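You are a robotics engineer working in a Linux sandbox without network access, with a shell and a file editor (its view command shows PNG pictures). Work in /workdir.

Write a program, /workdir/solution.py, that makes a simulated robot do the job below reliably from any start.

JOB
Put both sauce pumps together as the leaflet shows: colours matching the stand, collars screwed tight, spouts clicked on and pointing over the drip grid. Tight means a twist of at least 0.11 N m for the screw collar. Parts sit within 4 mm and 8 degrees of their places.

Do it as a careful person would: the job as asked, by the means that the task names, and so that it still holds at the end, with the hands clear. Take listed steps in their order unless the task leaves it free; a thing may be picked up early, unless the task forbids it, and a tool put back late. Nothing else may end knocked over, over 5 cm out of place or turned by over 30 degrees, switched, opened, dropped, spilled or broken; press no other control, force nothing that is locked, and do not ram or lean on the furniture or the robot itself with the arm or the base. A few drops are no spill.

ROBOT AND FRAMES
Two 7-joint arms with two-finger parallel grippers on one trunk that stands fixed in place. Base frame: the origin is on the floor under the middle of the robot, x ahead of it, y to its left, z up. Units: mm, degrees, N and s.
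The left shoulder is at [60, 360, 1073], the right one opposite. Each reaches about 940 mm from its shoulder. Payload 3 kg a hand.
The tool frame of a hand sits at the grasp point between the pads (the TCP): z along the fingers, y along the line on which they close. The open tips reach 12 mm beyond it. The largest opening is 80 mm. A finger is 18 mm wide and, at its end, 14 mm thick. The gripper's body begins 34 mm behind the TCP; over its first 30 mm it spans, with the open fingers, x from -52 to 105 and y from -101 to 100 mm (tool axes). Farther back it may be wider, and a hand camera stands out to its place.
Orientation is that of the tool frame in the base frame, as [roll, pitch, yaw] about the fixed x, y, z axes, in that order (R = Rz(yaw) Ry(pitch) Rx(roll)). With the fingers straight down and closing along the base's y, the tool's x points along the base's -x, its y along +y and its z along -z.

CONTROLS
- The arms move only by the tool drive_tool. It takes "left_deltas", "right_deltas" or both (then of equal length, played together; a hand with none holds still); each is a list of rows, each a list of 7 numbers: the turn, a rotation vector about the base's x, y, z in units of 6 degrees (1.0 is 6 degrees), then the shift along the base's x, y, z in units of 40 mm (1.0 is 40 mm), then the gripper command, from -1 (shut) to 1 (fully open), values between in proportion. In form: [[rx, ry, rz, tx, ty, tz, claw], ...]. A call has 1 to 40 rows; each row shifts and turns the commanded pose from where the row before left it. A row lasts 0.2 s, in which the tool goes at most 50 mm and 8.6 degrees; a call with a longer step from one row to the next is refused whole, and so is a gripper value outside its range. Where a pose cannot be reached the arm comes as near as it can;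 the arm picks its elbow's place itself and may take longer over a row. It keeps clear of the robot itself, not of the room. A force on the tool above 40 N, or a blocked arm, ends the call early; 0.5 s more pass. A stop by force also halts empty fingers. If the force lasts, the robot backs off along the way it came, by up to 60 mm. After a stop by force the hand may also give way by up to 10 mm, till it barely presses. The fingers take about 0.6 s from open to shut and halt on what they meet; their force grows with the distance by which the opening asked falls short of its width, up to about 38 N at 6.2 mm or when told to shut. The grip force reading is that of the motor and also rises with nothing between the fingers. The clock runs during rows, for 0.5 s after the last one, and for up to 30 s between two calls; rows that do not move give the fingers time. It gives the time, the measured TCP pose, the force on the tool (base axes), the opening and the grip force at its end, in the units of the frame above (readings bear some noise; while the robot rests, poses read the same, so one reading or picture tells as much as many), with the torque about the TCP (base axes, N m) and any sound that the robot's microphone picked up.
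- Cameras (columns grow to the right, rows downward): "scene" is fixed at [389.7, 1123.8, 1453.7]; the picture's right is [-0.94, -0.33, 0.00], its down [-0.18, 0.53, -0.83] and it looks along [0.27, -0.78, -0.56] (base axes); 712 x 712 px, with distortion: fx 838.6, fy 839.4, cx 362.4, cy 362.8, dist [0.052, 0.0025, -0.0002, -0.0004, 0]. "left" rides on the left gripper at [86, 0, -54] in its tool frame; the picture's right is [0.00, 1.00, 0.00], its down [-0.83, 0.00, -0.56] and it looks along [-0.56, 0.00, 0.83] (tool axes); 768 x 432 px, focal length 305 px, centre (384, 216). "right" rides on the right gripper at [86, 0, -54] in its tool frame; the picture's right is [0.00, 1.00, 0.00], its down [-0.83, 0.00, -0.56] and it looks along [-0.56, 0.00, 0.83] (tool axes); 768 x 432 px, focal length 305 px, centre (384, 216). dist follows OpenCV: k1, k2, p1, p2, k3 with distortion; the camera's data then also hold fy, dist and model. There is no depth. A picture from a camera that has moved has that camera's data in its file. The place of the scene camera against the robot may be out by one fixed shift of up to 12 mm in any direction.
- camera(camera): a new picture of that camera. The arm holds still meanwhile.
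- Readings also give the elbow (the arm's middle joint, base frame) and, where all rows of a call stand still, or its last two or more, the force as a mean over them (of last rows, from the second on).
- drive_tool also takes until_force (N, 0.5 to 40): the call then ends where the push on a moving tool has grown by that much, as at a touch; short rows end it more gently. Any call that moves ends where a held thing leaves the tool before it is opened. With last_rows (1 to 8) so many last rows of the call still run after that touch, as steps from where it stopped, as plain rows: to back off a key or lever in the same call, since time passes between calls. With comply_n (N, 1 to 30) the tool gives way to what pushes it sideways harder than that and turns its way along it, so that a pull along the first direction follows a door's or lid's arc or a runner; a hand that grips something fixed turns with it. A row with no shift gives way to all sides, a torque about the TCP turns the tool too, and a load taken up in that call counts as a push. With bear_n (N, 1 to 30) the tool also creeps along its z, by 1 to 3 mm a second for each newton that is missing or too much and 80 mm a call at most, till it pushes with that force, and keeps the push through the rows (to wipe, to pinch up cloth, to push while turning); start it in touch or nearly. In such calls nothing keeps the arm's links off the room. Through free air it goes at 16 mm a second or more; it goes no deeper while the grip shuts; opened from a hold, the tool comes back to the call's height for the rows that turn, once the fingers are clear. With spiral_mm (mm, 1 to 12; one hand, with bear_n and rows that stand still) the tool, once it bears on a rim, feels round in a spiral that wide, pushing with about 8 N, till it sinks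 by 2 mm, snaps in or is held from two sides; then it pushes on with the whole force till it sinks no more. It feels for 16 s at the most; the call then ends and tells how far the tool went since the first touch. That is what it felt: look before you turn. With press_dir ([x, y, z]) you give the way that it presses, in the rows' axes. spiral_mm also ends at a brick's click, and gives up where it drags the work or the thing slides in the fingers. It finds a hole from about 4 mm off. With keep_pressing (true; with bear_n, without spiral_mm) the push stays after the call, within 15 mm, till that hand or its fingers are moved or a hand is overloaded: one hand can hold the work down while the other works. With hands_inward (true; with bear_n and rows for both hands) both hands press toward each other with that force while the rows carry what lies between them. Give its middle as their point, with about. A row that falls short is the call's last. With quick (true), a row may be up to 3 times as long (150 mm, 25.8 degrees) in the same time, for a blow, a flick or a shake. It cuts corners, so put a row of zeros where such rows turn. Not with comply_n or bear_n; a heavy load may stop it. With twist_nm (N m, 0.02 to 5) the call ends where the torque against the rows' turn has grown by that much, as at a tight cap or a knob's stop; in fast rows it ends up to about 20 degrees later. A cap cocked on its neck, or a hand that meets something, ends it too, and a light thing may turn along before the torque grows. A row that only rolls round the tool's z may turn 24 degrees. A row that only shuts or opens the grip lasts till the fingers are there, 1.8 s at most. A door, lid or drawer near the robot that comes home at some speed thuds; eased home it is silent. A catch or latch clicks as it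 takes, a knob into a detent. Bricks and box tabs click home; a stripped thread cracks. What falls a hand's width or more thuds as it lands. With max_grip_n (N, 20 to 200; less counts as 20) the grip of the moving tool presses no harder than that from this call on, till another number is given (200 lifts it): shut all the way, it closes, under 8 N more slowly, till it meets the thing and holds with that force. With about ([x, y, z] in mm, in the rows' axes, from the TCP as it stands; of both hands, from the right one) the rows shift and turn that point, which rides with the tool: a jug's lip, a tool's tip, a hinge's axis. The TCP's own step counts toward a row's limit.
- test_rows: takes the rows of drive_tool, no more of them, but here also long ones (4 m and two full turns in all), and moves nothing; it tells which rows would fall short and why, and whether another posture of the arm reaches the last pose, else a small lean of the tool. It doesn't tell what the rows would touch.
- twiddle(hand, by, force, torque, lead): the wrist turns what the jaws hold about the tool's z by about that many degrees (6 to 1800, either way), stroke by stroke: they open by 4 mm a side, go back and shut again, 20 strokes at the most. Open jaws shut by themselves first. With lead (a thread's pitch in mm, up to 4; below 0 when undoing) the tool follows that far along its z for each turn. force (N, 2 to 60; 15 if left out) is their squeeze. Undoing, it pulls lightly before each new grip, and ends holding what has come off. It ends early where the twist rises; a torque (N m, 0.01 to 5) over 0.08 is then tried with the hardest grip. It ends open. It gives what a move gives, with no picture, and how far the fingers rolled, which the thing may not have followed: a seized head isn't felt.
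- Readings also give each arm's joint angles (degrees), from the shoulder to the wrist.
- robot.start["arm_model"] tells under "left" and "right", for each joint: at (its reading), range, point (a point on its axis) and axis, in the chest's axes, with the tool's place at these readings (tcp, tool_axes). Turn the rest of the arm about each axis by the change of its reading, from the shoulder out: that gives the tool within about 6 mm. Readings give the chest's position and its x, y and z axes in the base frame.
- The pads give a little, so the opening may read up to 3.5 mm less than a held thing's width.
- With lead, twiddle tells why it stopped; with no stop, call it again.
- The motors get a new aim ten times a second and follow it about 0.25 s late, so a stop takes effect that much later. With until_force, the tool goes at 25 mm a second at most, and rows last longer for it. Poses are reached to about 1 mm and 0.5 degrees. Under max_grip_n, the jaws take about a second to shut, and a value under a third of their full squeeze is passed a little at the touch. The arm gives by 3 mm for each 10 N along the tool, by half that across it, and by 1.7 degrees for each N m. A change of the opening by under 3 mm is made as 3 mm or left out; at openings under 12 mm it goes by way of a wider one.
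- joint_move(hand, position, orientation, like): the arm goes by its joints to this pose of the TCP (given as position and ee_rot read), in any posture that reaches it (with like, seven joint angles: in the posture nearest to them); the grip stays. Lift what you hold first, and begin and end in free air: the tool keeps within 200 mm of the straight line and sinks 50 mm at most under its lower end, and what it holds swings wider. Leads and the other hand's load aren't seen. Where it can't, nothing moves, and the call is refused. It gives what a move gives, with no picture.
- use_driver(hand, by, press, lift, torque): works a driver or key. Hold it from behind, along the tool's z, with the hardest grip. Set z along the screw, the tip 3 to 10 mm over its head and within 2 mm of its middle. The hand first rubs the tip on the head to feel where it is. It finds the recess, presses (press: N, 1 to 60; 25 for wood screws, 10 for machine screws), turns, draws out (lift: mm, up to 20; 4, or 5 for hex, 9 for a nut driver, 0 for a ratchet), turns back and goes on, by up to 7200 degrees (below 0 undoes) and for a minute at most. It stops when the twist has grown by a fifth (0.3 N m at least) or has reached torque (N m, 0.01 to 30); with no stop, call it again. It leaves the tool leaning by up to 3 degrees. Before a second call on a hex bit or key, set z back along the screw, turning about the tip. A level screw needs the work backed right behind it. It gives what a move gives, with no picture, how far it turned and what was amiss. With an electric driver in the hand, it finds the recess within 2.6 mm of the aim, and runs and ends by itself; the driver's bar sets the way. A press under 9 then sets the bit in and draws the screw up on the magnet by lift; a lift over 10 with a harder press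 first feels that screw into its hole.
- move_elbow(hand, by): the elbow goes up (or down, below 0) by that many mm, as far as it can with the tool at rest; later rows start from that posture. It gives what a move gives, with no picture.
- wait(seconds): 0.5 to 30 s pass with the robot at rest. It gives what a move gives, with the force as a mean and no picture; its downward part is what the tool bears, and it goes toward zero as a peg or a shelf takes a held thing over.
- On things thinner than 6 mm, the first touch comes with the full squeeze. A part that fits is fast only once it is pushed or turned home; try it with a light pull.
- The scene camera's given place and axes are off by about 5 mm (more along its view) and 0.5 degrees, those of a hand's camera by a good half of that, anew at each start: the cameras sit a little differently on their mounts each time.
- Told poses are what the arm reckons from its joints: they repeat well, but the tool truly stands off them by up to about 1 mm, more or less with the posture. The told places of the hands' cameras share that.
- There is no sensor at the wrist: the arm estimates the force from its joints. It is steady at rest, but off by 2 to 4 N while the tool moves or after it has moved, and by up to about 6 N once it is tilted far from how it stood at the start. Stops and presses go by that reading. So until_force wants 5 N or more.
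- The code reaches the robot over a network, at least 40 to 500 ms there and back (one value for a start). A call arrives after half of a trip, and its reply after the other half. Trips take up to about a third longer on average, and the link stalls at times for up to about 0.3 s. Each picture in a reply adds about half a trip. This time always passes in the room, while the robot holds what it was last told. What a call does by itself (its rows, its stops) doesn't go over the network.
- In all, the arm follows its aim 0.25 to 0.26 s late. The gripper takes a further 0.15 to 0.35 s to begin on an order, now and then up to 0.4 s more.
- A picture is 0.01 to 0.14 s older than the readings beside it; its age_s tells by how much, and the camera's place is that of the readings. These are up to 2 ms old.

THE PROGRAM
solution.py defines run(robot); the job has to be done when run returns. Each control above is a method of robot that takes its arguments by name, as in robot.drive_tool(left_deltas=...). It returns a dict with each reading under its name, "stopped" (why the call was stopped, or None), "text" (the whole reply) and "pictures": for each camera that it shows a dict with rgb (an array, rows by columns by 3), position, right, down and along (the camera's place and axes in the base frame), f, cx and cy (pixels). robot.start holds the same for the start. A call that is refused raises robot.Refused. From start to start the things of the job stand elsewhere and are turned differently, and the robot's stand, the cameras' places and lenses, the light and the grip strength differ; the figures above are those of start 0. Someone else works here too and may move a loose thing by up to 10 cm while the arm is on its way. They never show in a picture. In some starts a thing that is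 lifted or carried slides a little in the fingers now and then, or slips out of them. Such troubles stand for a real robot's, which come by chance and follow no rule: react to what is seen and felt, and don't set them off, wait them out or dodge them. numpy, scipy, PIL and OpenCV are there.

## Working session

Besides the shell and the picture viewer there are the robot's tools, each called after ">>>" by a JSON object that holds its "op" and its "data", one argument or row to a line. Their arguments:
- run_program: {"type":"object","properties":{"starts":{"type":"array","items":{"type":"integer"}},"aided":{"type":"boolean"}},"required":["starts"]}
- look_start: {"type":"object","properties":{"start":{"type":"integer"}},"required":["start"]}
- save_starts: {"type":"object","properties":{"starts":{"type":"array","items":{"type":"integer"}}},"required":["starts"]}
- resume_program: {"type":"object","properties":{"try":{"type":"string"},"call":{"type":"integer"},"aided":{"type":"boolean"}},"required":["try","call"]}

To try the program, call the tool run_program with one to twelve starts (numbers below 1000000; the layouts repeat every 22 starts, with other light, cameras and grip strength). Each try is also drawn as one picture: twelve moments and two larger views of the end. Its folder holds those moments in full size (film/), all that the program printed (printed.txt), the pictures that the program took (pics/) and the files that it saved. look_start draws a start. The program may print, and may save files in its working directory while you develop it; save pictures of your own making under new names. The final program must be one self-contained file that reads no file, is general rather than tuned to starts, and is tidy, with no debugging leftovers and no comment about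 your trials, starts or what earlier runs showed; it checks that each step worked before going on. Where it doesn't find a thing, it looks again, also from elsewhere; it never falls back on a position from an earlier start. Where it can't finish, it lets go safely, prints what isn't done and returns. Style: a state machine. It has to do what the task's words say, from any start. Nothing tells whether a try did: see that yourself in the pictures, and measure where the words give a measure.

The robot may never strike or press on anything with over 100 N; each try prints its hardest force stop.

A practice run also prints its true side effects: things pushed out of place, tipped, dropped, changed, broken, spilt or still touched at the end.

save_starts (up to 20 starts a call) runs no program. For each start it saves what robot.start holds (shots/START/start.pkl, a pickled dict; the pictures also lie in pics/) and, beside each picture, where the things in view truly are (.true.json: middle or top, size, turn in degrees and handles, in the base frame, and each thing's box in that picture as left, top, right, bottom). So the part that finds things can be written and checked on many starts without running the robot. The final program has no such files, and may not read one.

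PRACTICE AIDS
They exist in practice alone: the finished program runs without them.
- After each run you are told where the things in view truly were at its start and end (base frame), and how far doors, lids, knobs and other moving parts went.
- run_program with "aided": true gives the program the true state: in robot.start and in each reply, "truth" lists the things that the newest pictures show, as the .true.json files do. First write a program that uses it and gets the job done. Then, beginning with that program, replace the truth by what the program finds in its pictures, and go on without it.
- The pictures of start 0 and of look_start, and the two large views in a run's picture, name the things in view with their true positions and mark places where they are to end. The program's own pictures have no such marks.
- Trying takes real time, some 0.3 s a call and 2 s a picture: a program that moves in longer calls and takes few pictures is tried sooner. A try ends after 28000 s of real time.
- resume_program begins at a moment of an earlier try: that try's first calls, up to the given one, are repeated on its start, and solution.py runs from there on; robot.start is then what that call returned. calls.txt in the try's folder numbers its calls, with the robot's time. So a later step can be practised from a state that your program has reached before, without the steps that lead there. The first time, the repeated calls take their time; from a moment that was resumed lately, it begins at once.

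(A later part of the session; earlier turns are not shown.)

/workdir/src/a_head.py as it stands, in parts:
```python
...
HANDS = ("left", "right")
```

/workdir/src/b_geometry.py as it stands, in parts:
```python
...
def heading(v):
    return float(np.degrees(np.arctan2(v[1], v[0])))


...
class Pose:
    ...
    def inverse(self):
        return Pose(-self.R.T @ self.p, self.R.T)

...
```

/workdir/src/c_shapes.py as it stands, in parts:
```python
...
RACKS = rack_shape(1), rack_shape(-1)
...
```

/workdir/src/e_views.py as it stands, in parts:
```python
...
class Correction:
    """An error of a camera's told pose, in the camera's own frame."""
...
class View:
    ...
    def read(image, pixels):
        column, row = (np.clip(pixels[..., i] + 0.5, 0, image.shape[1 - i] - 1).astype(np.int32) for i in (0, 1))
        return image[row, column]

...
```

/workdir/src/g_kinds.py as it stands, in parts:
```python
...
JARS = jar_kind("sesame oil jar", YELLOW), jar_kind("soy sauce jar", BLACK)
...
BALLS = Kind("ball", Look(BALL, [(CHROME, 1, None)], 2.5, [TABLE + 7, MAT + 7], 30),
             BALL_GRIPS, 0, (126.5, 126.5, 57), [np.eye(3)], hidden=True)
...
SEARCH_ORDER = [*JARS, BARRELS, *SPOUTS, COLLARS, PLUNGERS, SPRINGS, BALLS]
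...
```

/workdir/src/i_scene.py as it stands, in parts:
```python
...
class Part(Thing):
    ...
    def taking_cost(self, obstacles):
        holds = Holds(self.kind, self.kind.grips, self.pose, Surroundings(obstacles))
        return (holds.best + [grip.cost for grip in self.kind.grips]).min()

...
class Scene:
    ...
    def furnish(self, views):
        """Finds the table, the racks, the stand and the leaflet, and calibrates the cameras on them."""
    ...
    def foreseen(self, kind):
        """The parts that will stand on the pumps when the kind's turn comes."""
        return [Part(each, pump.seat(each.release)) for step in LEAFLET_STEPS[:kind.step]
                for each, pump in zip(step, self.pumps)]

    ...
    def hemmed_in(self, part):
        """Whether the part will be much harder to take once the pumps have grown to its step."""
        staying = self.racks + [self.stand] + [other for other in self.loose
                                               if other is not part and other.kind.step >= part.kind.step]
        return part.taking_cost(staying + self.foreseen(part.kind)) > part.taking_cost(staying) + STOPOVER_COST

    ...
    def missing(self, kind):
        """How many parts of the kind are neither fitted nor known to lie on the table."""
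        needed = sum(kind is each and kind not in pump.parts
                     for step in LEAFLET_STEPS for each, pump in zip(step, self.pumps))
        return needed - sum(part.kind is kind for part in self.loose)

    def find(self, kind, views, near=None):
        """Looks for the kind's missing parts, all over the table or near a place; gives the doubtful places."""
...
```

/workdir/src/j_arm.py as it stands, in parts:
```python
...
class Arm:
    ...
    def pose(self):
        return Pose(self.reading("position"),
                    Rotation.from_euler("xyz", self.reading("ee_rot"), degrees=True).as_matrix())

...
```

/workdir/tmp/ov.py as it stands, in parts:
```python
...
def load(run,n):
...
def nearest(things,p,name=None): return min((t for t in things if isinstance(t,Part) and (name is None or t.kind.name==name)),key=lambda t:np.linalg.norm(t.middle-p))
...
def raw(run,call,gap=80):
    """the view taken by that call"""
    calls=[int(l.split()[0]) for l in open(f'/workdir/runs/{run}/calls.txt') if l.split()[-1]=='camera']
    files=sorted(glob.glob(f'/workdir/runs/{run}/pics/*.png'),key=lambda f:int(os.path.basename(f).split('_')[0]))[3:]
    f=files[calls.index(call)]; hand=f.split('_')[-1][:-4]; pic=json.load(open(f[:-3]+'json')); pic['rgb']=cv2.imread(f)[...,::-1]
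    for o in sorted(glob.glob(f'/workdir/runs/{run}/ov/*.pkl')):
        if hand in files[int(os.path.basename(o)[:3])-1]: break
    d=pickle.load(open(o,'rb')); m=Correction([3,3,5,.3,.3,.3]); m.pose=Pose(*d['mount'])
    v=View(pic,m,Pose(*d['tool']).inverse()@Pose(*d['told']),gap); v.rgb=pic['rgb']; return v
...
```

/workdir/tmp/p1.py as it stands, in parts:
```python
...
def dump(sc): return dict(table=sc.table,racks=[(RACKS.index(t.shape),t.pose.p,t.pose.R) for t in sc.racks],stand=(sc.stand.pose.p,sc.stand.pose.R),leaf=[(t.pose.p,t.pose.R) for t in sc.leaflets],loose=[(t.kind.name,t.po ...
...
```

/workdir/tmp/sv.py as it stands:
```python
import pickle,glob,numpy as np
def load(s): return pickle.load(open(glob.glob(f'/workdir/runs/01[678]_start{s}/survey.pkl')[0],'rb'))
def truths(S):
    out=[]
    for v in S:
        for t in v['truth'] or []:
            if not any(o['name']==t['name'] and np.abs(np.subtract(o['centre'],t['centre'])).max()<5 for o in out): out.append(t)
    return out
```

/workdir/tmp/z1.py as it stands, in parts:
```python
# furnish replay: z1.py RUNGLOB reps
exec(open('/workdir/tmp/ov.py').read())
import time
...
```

```bash
cd /workdir
cp solution.py tmp/final_027.py; cat src/h_planning.py; ls runs/027_start259; grep -l "" runs/0*_start{17,39,105,237,215}/log.txt 2>/dev/null
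```

```text
# --------------------------------------------------------------------------
# Planning grips, stopovers and viewpoints
# --------------------------------------------------------------------------

CRUISE = TABLE + 125
STOPOVER_COST = 4.0
SPOUT_GRIP_HEIGHT = 15


class Setback(Exception):
    """A step did not work out and has to be tried again."""


class Refusal(Setback):
    """The robot refused an order, and nothing moved."""


class Surroundings:
    """What stands in the arms' way, as reliefs widened by several margins."""

    def __init__(self, things):
        relief = Relief(things)
        self.reliefs = {margin: relief.widened(margin) for margin in (0, 2, 6, 14, 30)}

    def room(self, points, places, rotations, margin):
        return self.reliefs[margin].clearance(placed(points, places, rotations))

    def lift(self, places, rotations, gaps, slacks):
        """How far each tool pose must rise for the gripper to be clear, and where the slack leaves it no margin."""
        roomy, bare = (np.maximum(0.6 - self.room(finger_points(gaps), places, rotations, fingers),
                                  2 - self.room(PALM, places, rotations, palm)) for fingers, palm in ((2, 6), (0, 2)))
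        return np.maximum(np.where(roomy > slacks, bare, roomy), 0), roomy > slacks

    def lifted(self, tool, gap, slack):
        (lift,), _ = self.lift(tool.p[None], tool.R[None], gap, slack)
        if lift > slack + 2:
            raise Setback("there is no room for the planned grip")
        return tool.shifted(lift * Z)

    def arm_room(self, hand, joints):
        elbow, wrist, hinge, _, _ = forward(hand, joints)
        links = [wrist + 35 * hinge, wrist - 35 * hinge] + [wrist + share * (elbow - wrist) for share in (0.2, 0.4)]
        return self.reliefs[30].clearance(np.concatenate([link[:, None] + LINK_UNDERSIDE for link in links], 1))

    def strain(self, hand, places, rotations, rise):
        """The strain of coming down on each tool pose from so far above (infinite if the arm can't)."""
        low, strain = postures(hand, places, rotations)
        high, more = postures(hand, places + rise * Z, rotations)
        awkward = (np.abs(high - low).max(1) > 45) | (self.arm_room(hand, low) < 8)
        return np.where(awkward, np.inf, (strain + more) / 2)

    def path_room(self, hand, start, end, points):
        """The least clearance of the arm, and of points that ride on the tool, on a move by the joints."""
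        joints = np.linspace(start, end, 25)
        _, _, _, places, rotations = forward(hand, joints)
        return min(self.room(points, places, rotations, 30).min(), self.arm_room(hand, joints).min())


def hover_rise(kind, pose):
    """How far above this pose a part travels."""
    return max(CRUISE - pose(kind.shape.corners)[:, 2].min(), kind.entry - kind.release + 50)


class Holds:
    """All ways to hold a part at one pose: each grip in each of its symmetric variants, by either hand."""

    def __init__(self, kind, ways, pose, surroundings, shunned=()):
        self.pose, self.variants = pose, len(kind.symmetries)
        upmost = Pose(rotation=turn(Z, 0 if kind.period else heading(Z @ pose.R)))
        turned = [pose @ upmost @ symmetry for symmetry in kind.symmetries]
        spots, frames = np.array([way.pose.p for way in ways]), np.array([way.pose.R for way in ways])
        self.places = np.stack([each(spots) for each in turned], 1).reshape(-1, 3)
        self.rotations = np.stack([each.R @ frames for each in turned], 1).reshape(-1, 3, 3)
        self.openings, self.slacks = np.repeat([(way.width, way.slack) for way in ways], self.variants, 0).T * 1.0
        self.costs = np.full((len(HANDS), len(self.places)), np.inf)
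        chosen = np.flatnonzero((np.abs(self.rotations[:, 2, 1]) < 0.52) & (self.rotations[:, 2, 2] < 0.05))
        for part in np.array_split(chosen, len(chosen) // 300 + 1):
            self.rate(part, surroundings, hover_rise(kind, pose))
        for hand, rotation in shunned:
            self.costs[HANDS.index(hand)] += 3 * (np.einsum("nij,ij->n", self.rotations, rotation) > 2.8)
        self.best = self.costs.reshape(len(HANDS), len(ways), -1).min(2)

    def rate(self, chosen, surroundings, rise):
        places, rotations, widths = self.places[chosen], self.rotations[chosen], self.openings[chosen]
        narrow, wide = widths + 7, np.minimum(widths + 15, WIDE_OPEN)
        lifts, cramped = surroundings.lift(places, rotations, narrow, self.slacks[chosen])
        places = places + lifts[:, None] * Z
        tight = surroundings.room(finger_points(wide), places, rotations, 6) < 0.3
        self.openings[chosen] = np.where(tight, narrow, wide)
        costs = (tight + 10 * cramped + lifts / self.slacks[chosen]
                 + np.clip(1 - surroundings.room(PALM, places, rotations, 14) / 8, 0, 1)
                 + 10 * rotations[:, 2, 1] ** 2 + 0.6 * (1 + rotations[:, 2, 2]))
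        free = lifts <= self.slacks[chosen]
        for row, hand in zip(self.costs, HANDS):
            row[chosen[free]] = costs[free] + 0.5 * surroundings.strain(hand, places[free], rotations[free], rise)

    def cost(self, hand):
        return self.best[HANDS.index(hand)].min()

    def choice(self, hand, way=0):
        """The tool's pose and the opening for the grip's best variant."""
        first = way * self.variants
        index = first + self.costs[HANDS.index(hand), first:first + self.variants].argmin()
        return Pose(self.places[index], self.rotations[index]), self.openings[index]


def rests_for(part, rough):
    """A standing jar stays so; a part that lies on its head may have to be moved as it is."""
    rests = part.kind.rests[:1] if part.kind in JARS and part.pose.axis[2] > 0.5 else part.kind.rests
    return rests + [part.pose.R] * int(rough and part.pose.axis[2] < -0.2)


def stopovers(part, rests, surroundings, table):
    """Poses in which the part can rest on flat, free ground that both hands reach."""
    relief, shape, kind = surroundings.reliefs[0], part.shape, part.kind
    inside = cv2.fillConvexPoly(np.zeros(relief.SIZE, np.uint8), relief.cells(table)[:, ::-1].astype(np.int32), 1)
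    room, inland = Relief([]), Relief([])
    inland.heights = relief.CELL * ndimage.distance_transform_edt(inside)
    room.heights = np.minimum(inland.heights - 24, relief.CELL * sum(
        ndimage.distance_transform_edt(np.abs(relief.heights - level) < 0.5) for level in (TABLE, MAT)))
    spots = grid(*(np.arange(table[:, i].min(), table[:, i].max(), 6) for i in (0, 1)), [0])
    reach = np.max([np.linalg.norm((spots - shoulder)[:, :2], axis=1) for shoulder in SHOULDERS.values()], 0)
    merits = (np.minimum(room.under(spots), shape.radius + 20) - 0.15 * np.maximum(reach - 700, 0)
              - 0.3 * np.maximum(130 - inland.under(spots), 0))
    merits[room.under(spots) < 15] = -np.inf
    outline = np.vstack([shape.corners, shape.edges[:, :3]]) - shape.middle
    outline = np.vstack([outline, outline / 2])
    poses = []
    for _ in range(8):
        spot = spots[merits.argmax()]
        merits[np.linalg.norm(spots - spot, axis=1) < 45] = -np.inf
        for rest in rests:
            for yaw in range(0, (kind.period or 1) if rest[2, 2] == 1 else 360, 30):
                rotation = turn(Z, yaw) @ rest
                points = spot + outline @ rotation.T
                if room.under(points).min() > 6:
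                    middle = spot + (relief.under(spot) - points[:, 2].min()) * Z
                    poses.append(Pose(middle - rotation @ shape.middle, rotation))
    return poses


Transfer = collections.namedtuple("Transfer", "cost part hand grip tool opening stopover")


def fitting_cost(grip):
    """Parts are best fitted with the tool upright and, if it leans, with the camera on top."""
    return np.inf if grip.rough else 2.5 * (1 + grip.pose.R[2, 2]) + max(-grip.pose.R[2, 0], 0)


def seatings(kind, ways, goal, surroundings, shunned=()):
    """The holds at the goal; a spout may also go on pointing elsewhere, at the cost of turning it afterwards."""
    found = [Holds(kind, ways, goal @ Pose(rotation=turn(Z, yaw)), surroundings, shunned) for yaw in kind.swivels]
    for holds in found[1:]:
        holds.best += STOPOVER_COST
    return found


def best_rough_grips(part, surroundings, shunned):
    """For each lean and turn of the tool, the rough grip that is easiest to make."""
    ways = rough_grips(part.shape, part.pose)
    if not ways:
        return []
    costs = np.minimum(Holds(part.kind, ways, part.pose, surroundings, shunned).best.min(0), 20)
    ranked = [ways[i] for i in np.argsort(-costs - [way.cost for way in ways])]
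    return list({way.pose.R.tobytes(): way for way in ranked}.values())


def plan_transfer(part, ways, now, goal, later, table, shunned, fitting):
    """The first leg of the cheapest way to bring a part to its goal. Unless it is due for fitting, it stops over."""
    kind = part.kind
    own = np.array([grip.cost for grip in ways])
    start = Holds(kind, ways, part.pose, now, shunned)
    onward = np.min([holds.best for holds in seatings(kind, ways, goal, later)], 0)
    onward += [fitting_cost(grip) for grip in ways]
    options, stops = [onward + (0 if fitting else np.inf)], []
    if (start.best + own + options[0]).min() > STOPOVER_COST + 0.5 and np.isfinite(start.best.min()):
        stops = stopovers(part, rests_for(part, ways[-1].rough), later, table)
    if stops:
        costs = np.array([Holds(kind, ways, stop, later).best for stop in stops])
        for _ in range(3):
            through = costs + STOPOVER_COST + (costs + own + onward).min((1, 2))[:, None, None]
            onward = np.minimum(through.min(0), onward)
        options += list(through)
    totals = start.best + own + np.array(options)
    option, hand, way = np.unravel_index(totals.argmin(), totals.shape)
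    return Transfer(totals.min(), part, HANDS[hand], ways[way], *start.choice(HANDS[hand], way),
                    ([None] + stops)[option])


def nearest_hand(point):
    return min(HANDS, key=lambda hand: np.linalg.norm(point - SHOULDERS[hand]))


def upright_tool(hand, place):
    """The reachable tool pose at the place that points down the most nearly."""
    outward = unit((place - SHOULDERS[hand]) * (1, 1, 0))
    for lean in range(15):
        tool = Pose(place, turn(np.cross(outward, Z), lean) @ turn(Z, heading(outward)) @ DOWN)
        if all(posture(hand, tool.shifted(4 * outward - back * tool.axis)) is not None for back in (0, 55)):
            return tool
    raise Setback("the pump stands out of reach")


def turning_grip(hand, spout, degrees):
    """The tool pose across a fitted spout's head from which the wrist can turn it by so many degrees."""
    tool = upright_tool(hand, spout(SPOUT_GRIP_HEIGHT * Z))
    rolls = [wrap(heading(tool.R[:, 0]) - heading(spout.R[:, 0]) + side) for side in (90, -90)]
    return tool @ Pose(rotation=turn(Z, min(rolls, key=lambda roll: abs(roll - degrees / 2))))


def viewpoints(arm, target, distance, count, surroundings, overhead=False):
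    """Tool poses from which the hand's camera sees the target from different sides, or from straight above."""
    spins, tilts = grid(range(0, 360, 15), (15, 25, 35) if overhead else (-10, 0, 10, 20, 30)).T
    rotations = turns(2, np.radians(spins)) @ turns(1, np.radians(tilts)) @ DOWN
    sights = -Z if overhead else rotations @ arm.camera_in_tool.axis
    places = target - distance * sights - rotations @ arm.camera_in_tool.p
    joints, costs = postures(arm.hand, places, rotations)
    costs[surroundings.room(np.vstack([finger_points(WIDE_OPEN), PALM]), places, rotations, 14) < 8] = np.inf
    costs += np.abs(joints - arm.joints).max(1) / 120 + (tilts / 25) ** 2 * (not overhead)
    poses = []
    while len(poses) < count and np.isfinite(costs.min()):
        best = costs.argmin()
        poses.append(Pose(places[best], rotations[best]))
        costs[np.abs(wrap(spins - spins[best])) < 70] = np.inf
    return poses
calls.txt
film
film.png
pics
printed.txt
solution.py
runs/022_start17/log.txt
runs/023_start39/log.txt
runs/025_start237/log.txt
```

```bash
cd /workdir && cat src/g_kinds.py
```

```text
# --------------------------------------------------------------------------
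# The gripper's bulk, and how each kind of part is held, rested and fitted
# --------------------------------------------------------------------------

WIDE_OPEN = 80.0
FINGER = np.array([(x, y, z) for x in (-9, 0, 9) for y, z in (
    (0, 12.4), (7, 12.4), (14, 12.4), (0, 2), (15, 2), (0, -9), (16, -9), (8, -20), (26, -20), (12, -32), (30, -30))])
PALM = np.vstack([grid((-20, -7, 7, 20), np.linspace(-102, 102, 13), [-34]),
                  grid(np.linspace(-20, 20, 9), [0], [-34]),
                  grid((-32, 32), np.linspace(-102, 102, 13), (-50, -70, -92, -115)),
                  grid((-52, -40), (-16, 0, 16), (-44, -64, -84)),
                  grid((70, 90, 108), (-13, 0, 13), (-45, -65, -85)),
                  grid((-25, 25), (-92, -65, 65, 92), (-125, -160)),
                  *[circle(z * Z, Z, 46, 24)[:, :3] for z in (-130, -160, -190, -220)]])
LINK_UNDERSIDE = np.vstack([-60 * Z, circle(-48 * Z, Z, 35, 20)[:, :3]])


def finger_points(gaps):
    finger = FINGER + np.asarray(gaps, float)[..., None, None] / 2 * Y
    return np.concatenate([finger, finger * (1, -1, 1)], -2)


def tip_depth(tilt):
    """How far the fingertips reach under the TCP when the tool leans by so many degrees."""
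    return 12.4 * abs(np.cos(np.radians(tilt))) + 9 * abs(np.sin(np.radians(tilt)))


Grip = collections.namedtuple("Grip", "pose width slack cost rough", defaults=[False])


def clear_of(shape, grip):
    return shape.distance(grip.pose(np.vstack([finger_points(grip.width + 4), PALM]))).min() > 0.6


def rough_grips(shape, pose):
    """Ways to close the fingers on a part as it lies, even askew. They serve only to bring it to a stopover."""
    filling = grid(*np.linspace(shape.corners.min(0), shape.corners.max(0), 24).T)
    filling = filling[shape.distance(filling) < 0.5]
    filling, found = np.vstack([RANDOM.permutation(filling)[:3000], shape.edges[:, :3]]), []
    for yaw, tilt in grid(range(0, 360, 15), (-20, -10, 0, 15, 30, 45)):
        rotation = pose.R.T @ turn(Z, yaw) @ turn(Y, tilt) @ DOWN
        for core in np.vstack([solid.cores() for solid in shape.outlined]):
            x, y, z = ((filling - core) @ rotation).T
            between, ahead = y[(np.abs(x) < 10) & (z < 11)], y[(np.abs(x) < 4) & (np.abs(z) < 4)]
            if len(ahead) and np.ptp(between) < WIDE_OPEN - 7:
                place = core + rotation @ (0, (between.min() + between.max()) / 2, -2)
                cost = 1 + np.ptp(between) / 8 - np.ptp(ahead) / 8 + np.linalg.norm(core - filling.mean(0)) / 30
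                found.append(Grip(Pose(place, rotation), np.ptp(between), 6.5, cost, True))
    return [grip for grip in found if clear_of(shape, grip)]


def grips(width, spins, tilts, spot, slack, cost=0.0, rolls=(0,)):
    """Grips that lean either way from a part's axis, and still hold if they are made higher by the slack.

    For each tilt, spot gives the TCP's offset from the axis toward the hand, and its height."""
    found = []
    for spin, tilt, side, roll in itertools.product(spins, tilts, (1, -1), rolls):
        aside, height = spot(tilt)
        if side > 0 or tilt or aside:
            pose = Pose((side * aside, 0, height), turn(X, roll) @ turn(Y, side * tilt) @ DOWN)
            found.append(Grip(Pose(rotation=turn(Z, spin)) @ pose, width, slack, cost))
    return found


def rod_grips(width, spins, tilts, height, axis_height, cost):
    """Grips on a thin rod that lies on the table, with the fingertips just clear of the table."""
    return grips(width, spins, tilts, lambda tilt: (tip_depth(90 - tilt) + 0.6 - axis_height, height(tilt)),
                 min(axis_height - 3.5, 4), cost)


def ball_grips(offsets, tilts, cost, rolls):
    """Grips with the fingertips just clear of the table, as long as the ball's middle stays well inside the pads."""
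    found = [grip for aside in offsets
             for grip in grips(14, [0], tilts, lambda tilt: (aside, 0.6 + tip_depth(tilt)), 0, cost, rolls)]
    found = [grip._replace(slack=min(9.3 - grip.pose.local(BALL.middle)[2], 3)) for grip in found]
    return [grip for grip in found if grip.slack > 0.3]


JAR_GRIPS = [grip for width, spin, half, cost in ((56, 90, 35, 0), (70, 0, 28, 0.4)) for grip in (
    grips(width, [spin], (0, 10, 20, 30), lambda tilt: (0, 74), 6, cost)
    + grips(width, [spin], (30, 37, 45), lambda tilt: (0.35 * half, 78), 4, cost + 0.2)
    + grips(width, [spin], (37, 45, 52, 60, 68, 75, 82), lambda tilt: (half - 11, 80), 2, cost + 0.6)
    + grips(width, [spin], (52, 60, 68, 75, 82), lambda tilt: (half - 4, 81), 2, cost + 2))]
BARREL_GRIPS = (grips(26, range(0, 180, 10), range(0, 91, 15), lambda tilt: (0, 89.5 + tip_depth(tilt)), 4)
                + grips(26.4, (-20, -10, 0, 10, 20, 75, 90, 105), range(60, 136, 15), lambda tilt: (3, 46), 6, 0.2)
                + rod_grips(9, (-6, 0, 6, 90), (82, 90, 97, 105, 120, 135), lambda tilt: 15, 8.5, 1)
                + rod_grips(9, (-6, 0, 6, 90), (82, 90, 97, 105, 120, 135), lambda tilt: 6, 6.5, 1.5)
                + grips(70, [0], range(45, 136, 15), lambda tilt: (16, 83), 8, 1)
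                + grips(56, [90], range(45, 136, 15), lambda tilt: (22, 83), 8, 1))
BALL_GRIPS = (ball_grips([0], (0, 10, 20, 30, 45), 0, [0]) + ball_grips([-5.5], (5, 12, 20), 1, (-4, 0, 4))
              + ball_grips([0, 5.5], (5, 12, 20, 30, 45), 1, (-4, 0, 4)))
SPRING_GRIPS = (grips(15.2, [0], (0, 10, 20, 30, 45), lambda tilt: (0, 17 + tip_depth(tilt)), 6)
                + rod_grips(15.2, [0], (30, 45, 60, 75, 90), lambda tilt: 15 + tip_depth(tilt), 7.6, 0.3))
PLUNGER_GRIPS = (grips(9.7, [0], (0, 10, 20, 30, 45), lambda tilt: (0, 52), 10)
                 + rod_grips(9.7, [0], (45, 60, 75, 90), lambda tilt: 48, 5.8, 0.3)
                 + rod_grips(16.6, [0], (60, 75, 90, 105, 120, 135), lambda tilt: 8, 8.3, 0.5))
COLLAR_GRIPS = (grips(36.6, [0], (0, 7, 15, 30), lambda tilt: (0, 5 + tip_depth(tilt)), 5)
                + grips(36.6, [0], (15, 30, 45, 60), lambda tilt: (0, 1.5 + tip_depth(tilt)), 5, 0.3)
                + grips(36.6, [0], (120, 135, 150, 180), lambda tilt: (0, 17.2 - tip_depth(tilt)), 5, 0.3))
SPOUT_GRIPS = (grips(28, (-120, -105, -90, -75, -60, 60, 75, 90, 105, 120), (0, 10, 20, 30, 45),
                     lambda tilt: (0, 2 + tip_depth(tilt)), 10)
               + grips(28, (-9, 9, 171, 189), (40, 45, 52, 60), lambda tilt: (8, 3), 3, 1)
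               + grips(28, (-9, 9, 171, 189), (120, 135), lambda tilt: (9, 0), 3, 1))


class Kind:
    """A kind of part. The heights over the table are those at which its foot meets the pump, is let go, and ends."""

    def __init__(self, name, look, ways, period, heights, rests, hidden=False, reversible=False):
        self.name, self.look, self.shape, self.period = name, look, look.shape, period
        self.entry, self.release, self.home = heights
        self.rests, self.hidden = rests, hidden
        self.grips = [grip for grip in ways if clear_of(self.shape, grip)]
        self.symmetries = [Pose(rotation=turn(Z, angle)) for angle in range(0, 360, period or 5)]
        if reversible:
            self.symmetries += [pose.turned(turn(X, 180), self.shape.middle) for pose in self.symmetries]
        self.swivels = range(0, 360 if period == 360 else 1, 45)

    @property
    def step(self):
        return [self in step for step in LEAFLET_STEPS].index(True)


def jar_kind(name, colours):
    look = Look(JAR, [(colours, 1, None)], 3.5, [MAT + 42], 80, doubles=[swivels(JAR.middle, X, 180)])
    return Kind(name, look, JAR_GRIPS, 180, (50, 8, 8), [np.eye(3), turn(X, 90), turn(Y, 90)])


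def spout_kind(name, colours):
    doubles = [swivels(11 * Z, axis, step) for axis, step in ((Z, 5), (unit((0, -45, 4.8)), 15), (Y, 180))]
    look = Look(SPOUT, [(colours, 0.6, lambda x, y, z: y > -14), (colours, 0.4, lambda x, y, z: y < -18)],
                2, [MAT, MAT + 8], 30, doubles=doubles)
    return Kind(name, look, SPOUT_GRIPS, 360, (167.5, 158.3, 157),
                [np.eye(3), turn(X, 9) @ turn(Y, 90), turn(X, 9) @ turn(Y, -90)])


JARS = jar_kind("sesame oil jar", YELLOW), jar_kind("soy sauce jar", BLACK)
BARRELS = Kind("barrel", Look(BARREL, [(WHITE, 0.7, lambda x, y, z: z > 70), (WHITE, 0.3, lambda x, y, z: z < 70)],
                              2.5, [MAT + 24, MAT + 78], 40,
                              doubles=[swivels(83.2 * Z, X, 180), swivels(0 * Z, Z, 6)[:29]]),
               BARREL_GRIPS, 180, (23.6, 20, 20), [turn(Y, 73.3), turn(X, 68.7)])
BALLS = Kind("ball", Look(BALL, [(CHROME, 1, None)], 2.5, [TABLE + 7, MAT + 7], 30),
             BALL_GRIPS, 0, (126.5, 126.5, 57), [np.eye(3)], hidden=True)
SPRINGS = Kind("spring", Look(SPRING, [(CHROME, 1, None)], 2, [MAT, MAT + 12]),
               SPRING_GRIPS, 0, (126, 112, 71), [np.eye(3), turn(Y, -90)], hidden=True, reversible=True)
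PLUNGERS = Kind("plunger", Look(PLUNGER, [(paint(green=1, dark=0), 0.7, lambda x, y, z: z < 16),
                                          (CHROME, 0.3, lambda x, y, z: z > 18)], 2, [MAT, MAT + 8], 30),
                PLUNGER_GRIPS, 0, (126, 104.3, 104.3), [np.eye(3), turn(Y, -94.3)])
COLLARS = Kind("collar", Look(COLLAR, [(STEEL, 1, None)], 2.5, [MAT, MAT + 8],
                              doubles=[swivels(COLLAR.middle, X, 180)]),
               COLLAR_GRIPS, 0, (167.5, 121.5, 112), [np.eye(3), turn(Y, -90)])
SPOUTS = spout_kind("sesame oil spout", YELLOW), spout_kind("soy sauce spout", BLACK)
LEAFLET_STEPS = [JARS, (BARRELS,) * 2, (BALLS,) * 2, (SPRINGS,) * 2, (PLUNGERS,) * 2, (COLLARS,) * 2, SPOUTS]
SEARCH_ORDER = [*JARS, BARRELS, *SPOUTS, COLLARS, PLUNGERS, SPRINGS, BALLS]

RACK_LOOK = Look(RACKS[0], [(paint(teal=1, dark=0, grey=0, light=0, orange=0, green=0), 1, None)], 8, [MAT], 100, False)
STAND_LOOK = Look(STAND, [(STEEL, 0.85, lambda x, y, z: (z > 44) & (y > -18) | (y < -32)),
                          (YELLOW, 0.15, lambda x, y, z: (z > 47) & (y < -21) & (x < -12) & (x > -80))],
                  4, [TABLE + 48], 80, False)
```

View /workdir/runs/027_start259/film.png

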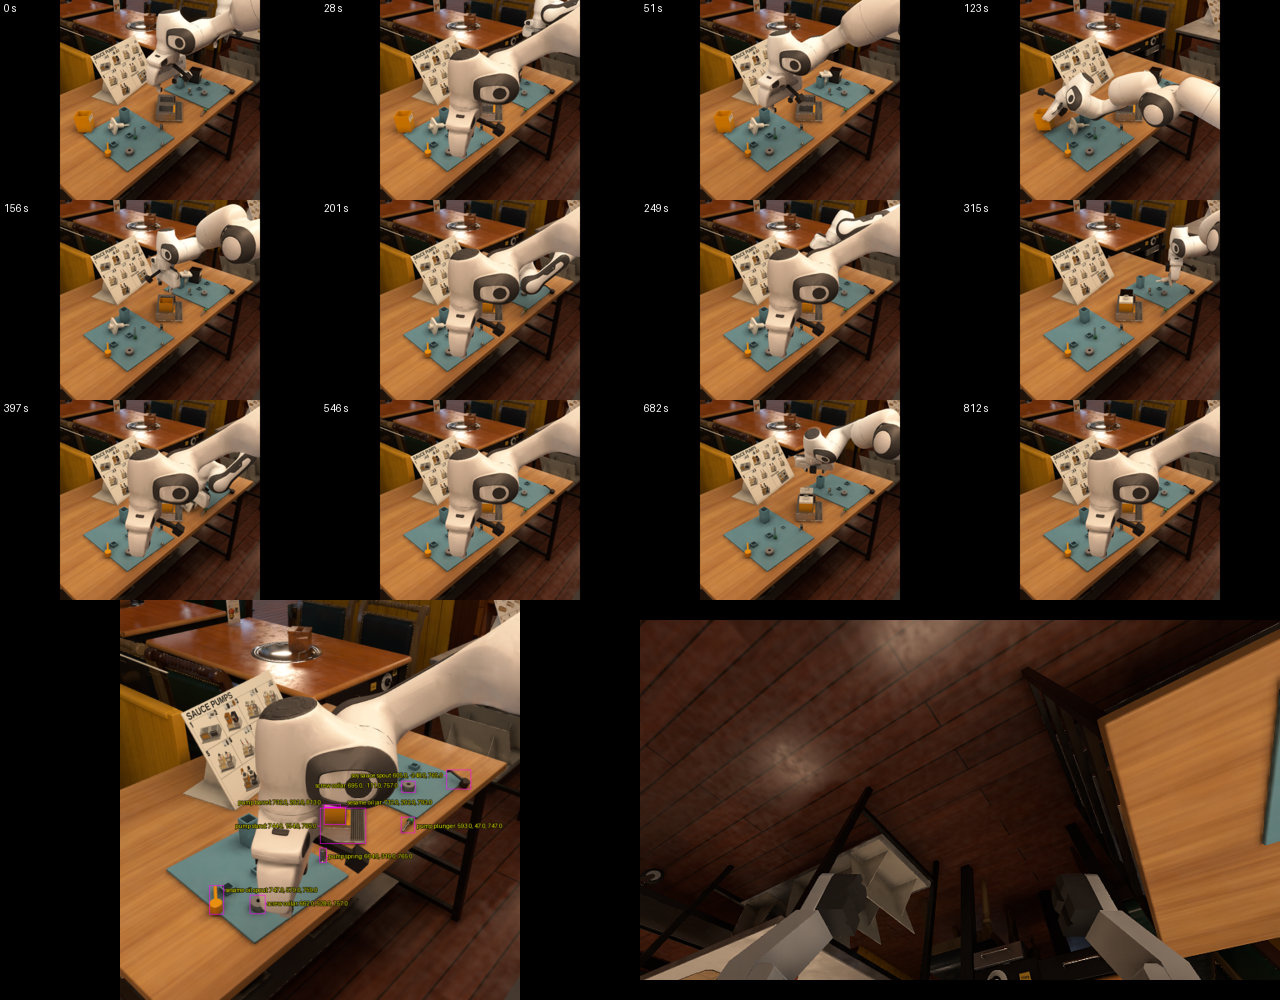

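```bash
cd /workdir && for r in 025_start237 023_start39 022_start17; do echo == $r; grep -E "plan |found.*ball|SETBACK" runs/$r/log.txt | cut -c1-190 | head -14; done; cat tmp/p1.py | head -30; ls tmp/scene*.pkl | head -30; grep -n "class Relief" -A62 src/f_finding.py
```

```text
== 025_start237
64 #44 found ball@[590.  395.5 755. ] T0.0 0.73 0.53
64 #44 found ball@[799.   47.5 747. ] T0.0 0.60 0.65
64 #44 plan ball@[799.   47.5 747. ] T0.0 left 7.85 [ 5.5  0.  13.7] 5.00 5.00 False 29.00 [684. -28. 748.]
124 #64 plan sesame oil jar@[952.6 554.  789.7] T6.8 left 3.47 [ 0. 24. 80.] 52.00 46.77 False 71.00 None
172 #95 plan soy sauce jar@[ 835.5 -215.5  793. ] T0.0 right 0.90 [ 0.  12.2 78. ] 30.00 30.00 False 71.00 None
224 #126 plan barrel@[ 845.3 -117.6  805.1] T2.4 right 1.31 [  0.    0.  104.7] 30.00 32.31 False 41.00 None
279 #159 plan barrel@[825.9 446.6 767.9] T72.9 left 6.09 [  0.    0.  101.4] 75.00 2.07 False 41.00 [710.8  56.  744.3]
314 #181 plan barrel@[660.1  55.7 759.8] T73.6 left 1.68 [  0.    0.  103.8] 15.00 58.63 False 41.00 None
361 #213 plan ball@[682.9 -27.7 755. ] T0.0 left 0.04 [ 0.  0. 13.] 0.00 0.00 False 29.00 None
397 #238 plan ball@[590.  395.5 755. ] T0.0 left 0.15 [ 0.  0. 13.] 0.00 0.00 False 29.00 None
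429 #263 plan spring@[663.6 316.9 765. ] T180.0 left 0.00 [ 0.   0.  29.4] 0.00 0.00 False 30.20 None
462 #288 plan spring@[772.5 -68.8 765. ] T0.0 left 0.25 [ 0.   0.  31.7] 20.00 20.00 False 30.20 None
482 #301 SETBACK the spring has turned between the fingers
501 #312 SETBACK the spring did not go in
== 023_start39
63 #44 found ball@[590. 395. 755.] T0.0 err[0. 1. 0.] T0 0.73 0.61
63 #44 found ball@[798.5  47.5 747. ] T0.0 err[0.5 0.5 0. ] T98 0.53 0.60
63 #44 plan ball@[798.5  47.5 747. ] T0.0 err[0.5 0.5 0. ] T98 left 7.81 [ 5.5  0.  13.7] 5.00 5.00 False 29.00 [684. -28. 748.]
122 #64 plan sesame oil jar@[952.3 553.5 790.4] T6.9 err[0.3 1.5 0.4] T7 left 3.44 [ 0. 24. 80.] 52.00 46.68 False 71.00 None
174 #95 plan soy sauce jar@[ 834.8 -215.3  793. ] T0.0 err[ 0.8 -1.3 -0. ] T0 right 1.40 [ 0. 24. 80.] 37.00 37.00 False 71.00 None
231 #126 plan barrel@[ 844.8 -117.5  805.1] T2.4 err[-0.2 -0.5  1.1] T4 right 1.28 [  0.    0.  104.7] 30.00 32.30 False 41.00 None
261 #143 SETBACK the barrel slipped out of the fingers
281 #152 plan barrel@[731.5  62.2 789.6] T93.3 err[14.5 -5.8 22.6] T74 left 2.36 [  0.    0.  104.6] 45.00 48.65 False 41.00 None
290 #155 SETBACK the barrel is no longer where it was
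307 #163 plan barrel@[716.7  68.3 767.1] T73.9 err[-0.3  0.3  0.1] T74 right 1.56 [  0.    0.  104.7] 30.00 43.91 False 41.00 None
357 #195 plan barrel@[825.5 446.2 767.9] T73.0 err[0.5 1.2 0.9] T73 left 6.08 [  0.    0.  101.4] 75.00 1.98 False 41.00 [710.8  56.  744.3]
396 #217 plan barrel@[659.9  55.8 760.3] T73.2 err[ -1.1  -0.2 -28.7] T73 left 1.67 [  0.    0.  103.8] 15.00 58.22 False 41.00 None
443 #249 plan ball@[590. 395. 755.] T0.0 err[0. 1. 0.] T0 left 0.20 [ 0.  0. 13.] 0.00 0.00 False 29.00 None
480 #274 plan ball@[683.5 -28.2 755. ] T0.0 err[ 0.5  0.8 -0. ] T97 left 0.20 [ 0.  0. 13.] 0.00 0.00 False 29.00 None
== 022_start17
58 #44 found ball@[590.  395.5 755. ] T0.0 err[ 0.   1.5 -0. ] T0 0.72 0.65
58 #44 found ball@[799.5  48.5 747. ] T0.0 err[1.5 1.5 0. ] T98 0.48 0.71
58 #44 plan ball@[799.5  48.5 747. ] T0.0 err[1.5 1.5 0. ] T98 left 7.82 [ 5.5  0.  13.7] 5.00 5.00 False 29.00 [680. -28. 748.]
95 #48 SETBACK the ball is no longer where it was
112 #58 found ball@[798.5  47.5 747. ] T0.0 err[0.5 0.5 0. ] T98 0.52 0.59
112 #58 plan ball@[798.5  47.5 747. ] T0.0 err[0.5 0.5 0. ] T98 left 7.81 [ 5.5  0.  13.7] 5.00 5.00 False 29.00 [680. -28. 748.]
127 #62 SETBACK the ball is no longer where it was
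144 #72 found ball@[798.5  48.  747. ] T0.0 err[0.5 1.  0. ] T98 0.50 0.67
144 #72 plan sesame oil jar@[952.6 553.7 790.5] T6.9 err[0.6 1.7 0.5] T7 left 3.47 [ 0. 24. 80.] 52.00 46.73 False 71.00 None
178 #93 SETBACK the sesame oil jar did not go in
200 #112 plan ball@[798.5  48.  747. ] T0.0 err[0.5 1.  0. ] T98 left 17.67 [ 5.5  0.  13.7] 5.00 5.00 False 29.00 [680. -28. 748.]
214 #116 SETBACK the ball is no longer where it was
232 #126 found ball@[798.5  48.  747. ] T0.0 err[0.5 1.  0. ] T98 0.50 0.64
232 #126 plan ball@[798.5  48.  747. ] T0.0 err[0.5 1.  0. ] T98 left 17.67 [ 5.5  0.  13.7] 5.00 5.00 False 29.00 [680. -28. 748.]
# cache scenes from the surveys
import os; os.environ['OMP_NUM_THREADS']='1'; os.environ['OPENBLAS_NUM_THREADS']='1'
import sys,time,pickle; sys.path.insert(0,'/workdir/tmp')
from sv import *
def log(*a): pass
for f in ('a_head','b_geometry','c_shapes','d_kinematics','e_views','f_finding','g_kinds','h_planning','i_scene'): exec(open(f'/workdir/src/{f}.py').read())
cv2.setNumThreads(1); np.set_printoptions(precision=1,suppress=True,linewidth=170)
def toolpose(r,h): return Pose(r[h+'_position'],Rotation.from_euler('xyz',r[h+'_ee_rot'],degrees=True).as_matrix())
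def mkviews(S):
    mounts={h:Correction([3,3,5,.3,.3,.3]) for h in HANDS}; cit={}
    for v in S: cit.setdefault(v['hand'],toolpose(v['reply'],v['hand']).inverse()@camera_pose(v['pic']))
    return [View(v['pic'],mounts[v['hand']],cit[v['hand']],v['reply'][v['hand']+'_finger_gap']) for v in S]
def dump(sc): return dict(table=sc.table,racks=[(RACKS.index(t.shape),t.pose.p,t.pose.R) for t in sc.racks],stand=(sc.stand.pose.p,sc.stand.pose.R),leaf=[(t.pose.p,t.pose.R) for t in sc.leaflets],loose=[(t.kind.name,t.pose.p,t.pose.R) for t in sc.loose])
KN={k.name:k for k in SEARCH_ORDER}
def undump(d):
    sc=Scene(); sc.table=d['table']; sc.racks=[Thing(RACKS[i],Pose(p,R)) for i,p,R in d['racks']]; sc.stand=Thing(STAND,Pose(*d['stand']))
    sc.leaflets=[Thing(LEAFLET,Pose(*x)) for x in d['leaf']]; sc.loose=[Part(KN[n],Pose(p,R)) for n,p,R in d['loose']]
    sc.pumps=[Pump(sc.stand,x) for x in span(POCKET_X)]; return sc
if __name__=='__main__':
  for s in map(int,sys.argv[1:]):
    t0=time.time(); S=load(s); T=truths(S); V=mkviews(S); sc=Scene(); sc.furnish(V)
    for k in SEARCH_ORDER: sc.find(k,V)
    bad=[]
    for p in sc.loose:
        tr=min((x for x in T if p.kind.name in x['name']),key=lambda x:np.linalg.norm(x['centre']-p.middle)); d=p.middle-tr['centre']
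        tl=angle_between(p.pose.axis,Z); dt=min(abs(tl-tr['tilt']),abs(180-tl-tr['tilt']) if p.kind is SPRINGS else 999)*(p.kind is not BALLS)
        if np.linalg.norm(d)>2 or dt>3: bad.append((p.kind.name,d,round(tl),tr['tilt']))
    print(s,len(sc.loose),[k.name for k in SEARCH_ORDER if sc.missing(k)],bad,round(time.time()-t0),flush=True)
    pickle.dump(dump(sc),open(f'/workdir/tmp/scene{s%22}.pkl','wb'))
tmp/scene0.pkl
tmp/scene1.pkl
tmp/scene10.pkl
tmp/scene11.pkl
tmp/scene12.pkl
tmp/scene13.pkl
tmp/scene14.pkl
tmp/scene15.pkl
tmp/scene16.pkl
tmp/scene17.pkl
tmp/scene18.pkl
tmp/scene19.pkl
tmp/scene2.pkl
tmp/scene20.pkl
tmp/scene21.pkl
tmp/scene3.pkl
tmp/scene4.pkl
tmp/scene5.pkl
tmp/scene6.pkl
tmp/scene7.pkl
tmp/scene8.pkl
tmp/scene9.pkl
92:class Relief:
93-    """The height of what lies on the table, as a map seen from above."""
94-    CORNER, SIZE, CELL = np.array([300, -900]), (550, 1000), 2
95-
96-    def __init__(self, things, under=None):
97-        self.heights = np.full(self.SIZE, TABLE, np.float32) if under is None else under.heights.copy()
98-        for thing in things:
99-            for solid in thing.shape.solids:
100-                self.add(thing.pose, solid)
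101-
102-    def cells(self, points):
103-        return np.clip(np.rint((points[..., :2] - self.CORNER) / self.CELL), 0, np.array(self.SIZE) - 1).astype(int)
104-
105-    def add(self, pose, solid):
106-        cells = self.cells(pose(solid.corners))
107-        window = tuple(slice(low, high + 1) for low, high in zip(cells.min(0), cells.max(0)))
108-        normals = solid.normals @ pose.R.T
109-        places = np.moveaxis(np.mgrid[window], 0, -1) * self.CELL + self.CORNER - pose.p[:2]
110-        rise = np.where(np.abs(normals[:, 2]) < 1e-4, 1e-4, normals[:, 2])
111-        levels = pose.p[2] + (solid.offsets - places @ normals[:, :2].T) / rise
112-        top, bottom = levels[..., rise > 0].min(-1), levels[..., rise < 0].max(-1)
113-        np.maximum(self.heights[window], np.where(top > bottom, top, 0), out=self.heights[window], casting="unsafe")
114-
115-    def widened(self, margin):
116-        wide, cells = Relief([], self), round(margin / self.CELL)
117-        for form, passes in ((cv2.MORPH_RECT, cells // 2), (cv2.MORPH_CROSS, cells - cells // 2)):
118-            wide.heights = cv2.dilate(wide.heights, cv2.getStructuringElement(form, (3, 3)), iterations=passes)
119-        return wide
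120-
121-    def under(self, points):
122-        cells = self.cells(points)
123-        return self.heights[cells[..., 0], cells[..., 1]]
124-
125-    def clearance(self, points):
126-        """How far each set of points lies above the relief at the least."""
127-        return (points[..., 2] - self.under(points)).min(-1)
128-
129-
130-def plan_view(pictures, votes, level, corner, size, cell):
131-    """The mean vote of the colours seen through each cell of a level plane."""
132-    total, count = np.full(size, -1.0), np.ones(size)
133-    grid = np.array([(0, cell, corner[0]), (cell, 0, corner[1]), (0, 0, level), (0, 0, 1)], float)
134-    rows, columns = np.ogrid[:size[0], :size[1]]
135-    for view, colours in pictures:
136-        mapping = view.projection() @ grid
137-        seen = cv2.warpPerspective(colours, mapping, size[::-1], flags=cv2.INTER_NEAREST | cv2.WARP_INVERSE_MAP)
138-        seen[mapping[2, 0] * columns + mapping[2, 1] * rows + mapping[2, 2] < 20] = UNKNOWN
139-        total += votes[seen]
140-        count += seen != UNKNOWN
141-    return total / count
142-
143-
144-def likely_places(look, pictures, low, high, count):
145-    """The places within the bounds where the most of the thing's colour gathers."""
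146-    cell = 2 if look.shape.radius < 50 else 4
147-    size = tuple(int(n) for n in (high - low) / cell)
148-    width = np.ptp(look.shape.corners, axis=0)[:2].min() / cell
149-    votes = np.max([ndimage.gaussian_filter(plan_view(pictures, look.votes, level, low, size, cell), width / 3)
150-                    for level in look.levels], 0)
151-    peaks = np.argwhere((votes == ndimage.maximum_filter(votes, int(width + 20 / cell))) & (votes > -0.4))
152-    return low + cell * peaks[np.argsort(-votes[tuple(peaks.T)])[:count]]
153-
154-
```

```bash
cd /workdir && cat > tmp/z3.py <<'E'
# survey replay from any run (final builds too)
exec(open('/workdir/tmp/ov.py').read())
import time
cv2.setNumThreads(1)
d=pickle.load(open('/workdir/runs/026_start248/ov/001.pkl','rb')); CIT=Pose(*d['tool']).inverse()@Pose(*d['told'])
def pic_files(run): return sorted(glob.glob(f'/workdir/runs/{run}/pics/*.png'),key=lambda f:int(os.path.basename(f).split('_')[0]))[3:]
def view_of(g,mounts,gap=80):
    pic=json.load(open(g[:-3]+'json')); pic['rgb']=cv2.imread(g)[...,::-1]; v=View(pic,mounts[g.split('_')[-1][:-4]],CIT,gap); v.rgb=pic['rgb']; return v
def survey(run):
    mounts={h:Correction([3,3,5,.3,.3,.3]) for h in HANDS}
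    V=[view_of(g,mounts) for g in pic_files(run)[:21]]
    sc=Scene(); sc.furnish(V); hints={}
    for kind in SEARCH_ORDER:
        dd=sc.find(kind,V)
        if sc.missing(kind): hints[kind.name]=dd
    return sc,V,mounts,hints
E
cat > tmp/z4.py <<'E'
exec(open('/workdir/tmp/z3.py').read())
sc,V,mounts,hints=survey('027_start259')
print(hints,sc.stand.pose.p,heading(sc.stand.pose.R[:,0]))
for p in sc.loose: print(p.kind.name,p.middle,sc.hemmed_in(p) if p.kind not in JARS else '')
pickle.dump(dict(table=sc.table,racks=[(RACKS.index(t.shape),t.pose.p,t.pose.R) for t in sc.racks],stand=(sc.stand.pose.p,sc.stand.pose.R),leaf=[(t.pose.p,t.pose.R) for t in sc.leaflets],loose=[(t.kind.name,t.pose.p,t.pose.R) for t in sc.loose]),open('/workdir/tmp/s259.pkl','wb'))
ball=nearest(sc.loose,np.array([798,47,747.]),'ball'); p0=ball.pose
staying = sc.racks + [sc.stand] + [o for o in sc.loose if o is not ball and o.kind.step >= ball.kind.step]
for dx in (-2,-1,0,1,2):
    row=[]
    for dy in (-2,-1,0,1,2):
        ball.pose=Pose((798+dx,47+dy,740)); row.append((round(ball.taking_cost(staying),1),round(ball.taking_cost(staying+sc.foreseen(BALLS)),1)))
    print(dx,[(float(a),float(b)) for a,b in row])
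E
python tmp/z4.py; awk '{print $1,$2,$3,$NF}' runs/027_start259/calls.txt | sed -n 40,75p | tr '\n' ';'
```

```text
40 71.6 s camera;41 74.6 s joint_move;42 75.1 s camera;43 77.4 s joint_move;44 77.8 s camera;45 110.1 s joint_move;46 110.5 s camera;47 113.3 s drive_tool;48 113.7 s camera;49 116.1 s drive_tool;50 117.8 s drive_tool;51 119.1 s drive_tool;52 121.4 s drive_tool;53 121.8 s camera;54 123.3 s drive_tool;55 125.8 s drive_tool;56 128.6 s joint_move;57 128.9 s camera;58 132.0 s drive_tool;59 132.5 s camera;60 134.4 s drive_tool;61 134.8 s camera;62 136.4 s drive_tool;63 140.2 s drive_tool;64 141.6 s drive_tool;65 143.2 s drive_tool;66 145.1 s drive_tool;67 146.6 s drive_tool;68 147.7 s drive_tool;69 150.4 s joint_move;70 151.9 s drive_tool;71 152.3 s camera;72 155.4 s joint_move;73 155.8 s camera;74 163.6 s joint_move;75 168.8 s joint_move;Traceback (most recent call last):
  File "/workdir/tmp/z4.py", line 1, in <module>
    exec(open('/workdir/tmp/z3.py').read())
    ~~~~^^^^^^^^^^^^^^^^^^^^^^^^^^^^^^^^^^^
  File "<string>", line 5, in <module>
FileNotFoundError: [Errno 2] No such file or directory: '/workdir/runs/026_start248/ov/001.pkl'
```

```bash
cd /workdir && sed -i "s#pickle.load(open('/workdir/runs/026_start248/ov/001.pkl','rb'))#pickle.load(open(sorted(glob.glob('/workdir/runs/026_start248/ov/*.pkl'))[0],'rb'))#" tmp/z3.py && python tmp/z4.py
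```

```text
{} [744.4 154.5 740. ] -51.83954512630463
sesame oil jar [952.4 553.1 789.7] 
soy sauce jar [ 834.7 -215.7  793. ] 
barrel [825.6 445.7 767.8] False
barrel [ 844.7 -118.   805.2] False
sesame oil spout [746.6 580.5 759. ] False
soy sauce spout [ 605.  -249.7  764.6] False
collar [ 694.8 -112.2  757.3] False
collar [661.9 529.1 757.3] False
plunger [592.7  47.  747.2] False
plunger [715.4 444.3 779.7] False
spring [772.1 -69.  765. ] False
spring [663.3 316.2 765. ] False
ball [590.  394.5 755. ] False
ball [798.5  47.5 747. ] False
-2 [(3.7, 4.6), (13.1, 13.1), (13.0, 13.0), (13.3, 13.3), (13.3, inf)]
-1 [(3.4, 13.1), (3.9, 13.1), (13.1, inf), (13.3, inf), (13.3, inf)]
0 [(3.4, 13.2), (3.8, 13.1), (5.5, inf), (13.4, inf), (13.4, inf)]
1 [(3.5, 4.8), (3.9, 13.1), (3.9, 13.4), (4.2, inf), (13.4, inf)]
2 [(3.6, 4.9), (3.5, 13.2), (4.4, 13.2), (4.3, 13.5), (13.4, inf)]
```

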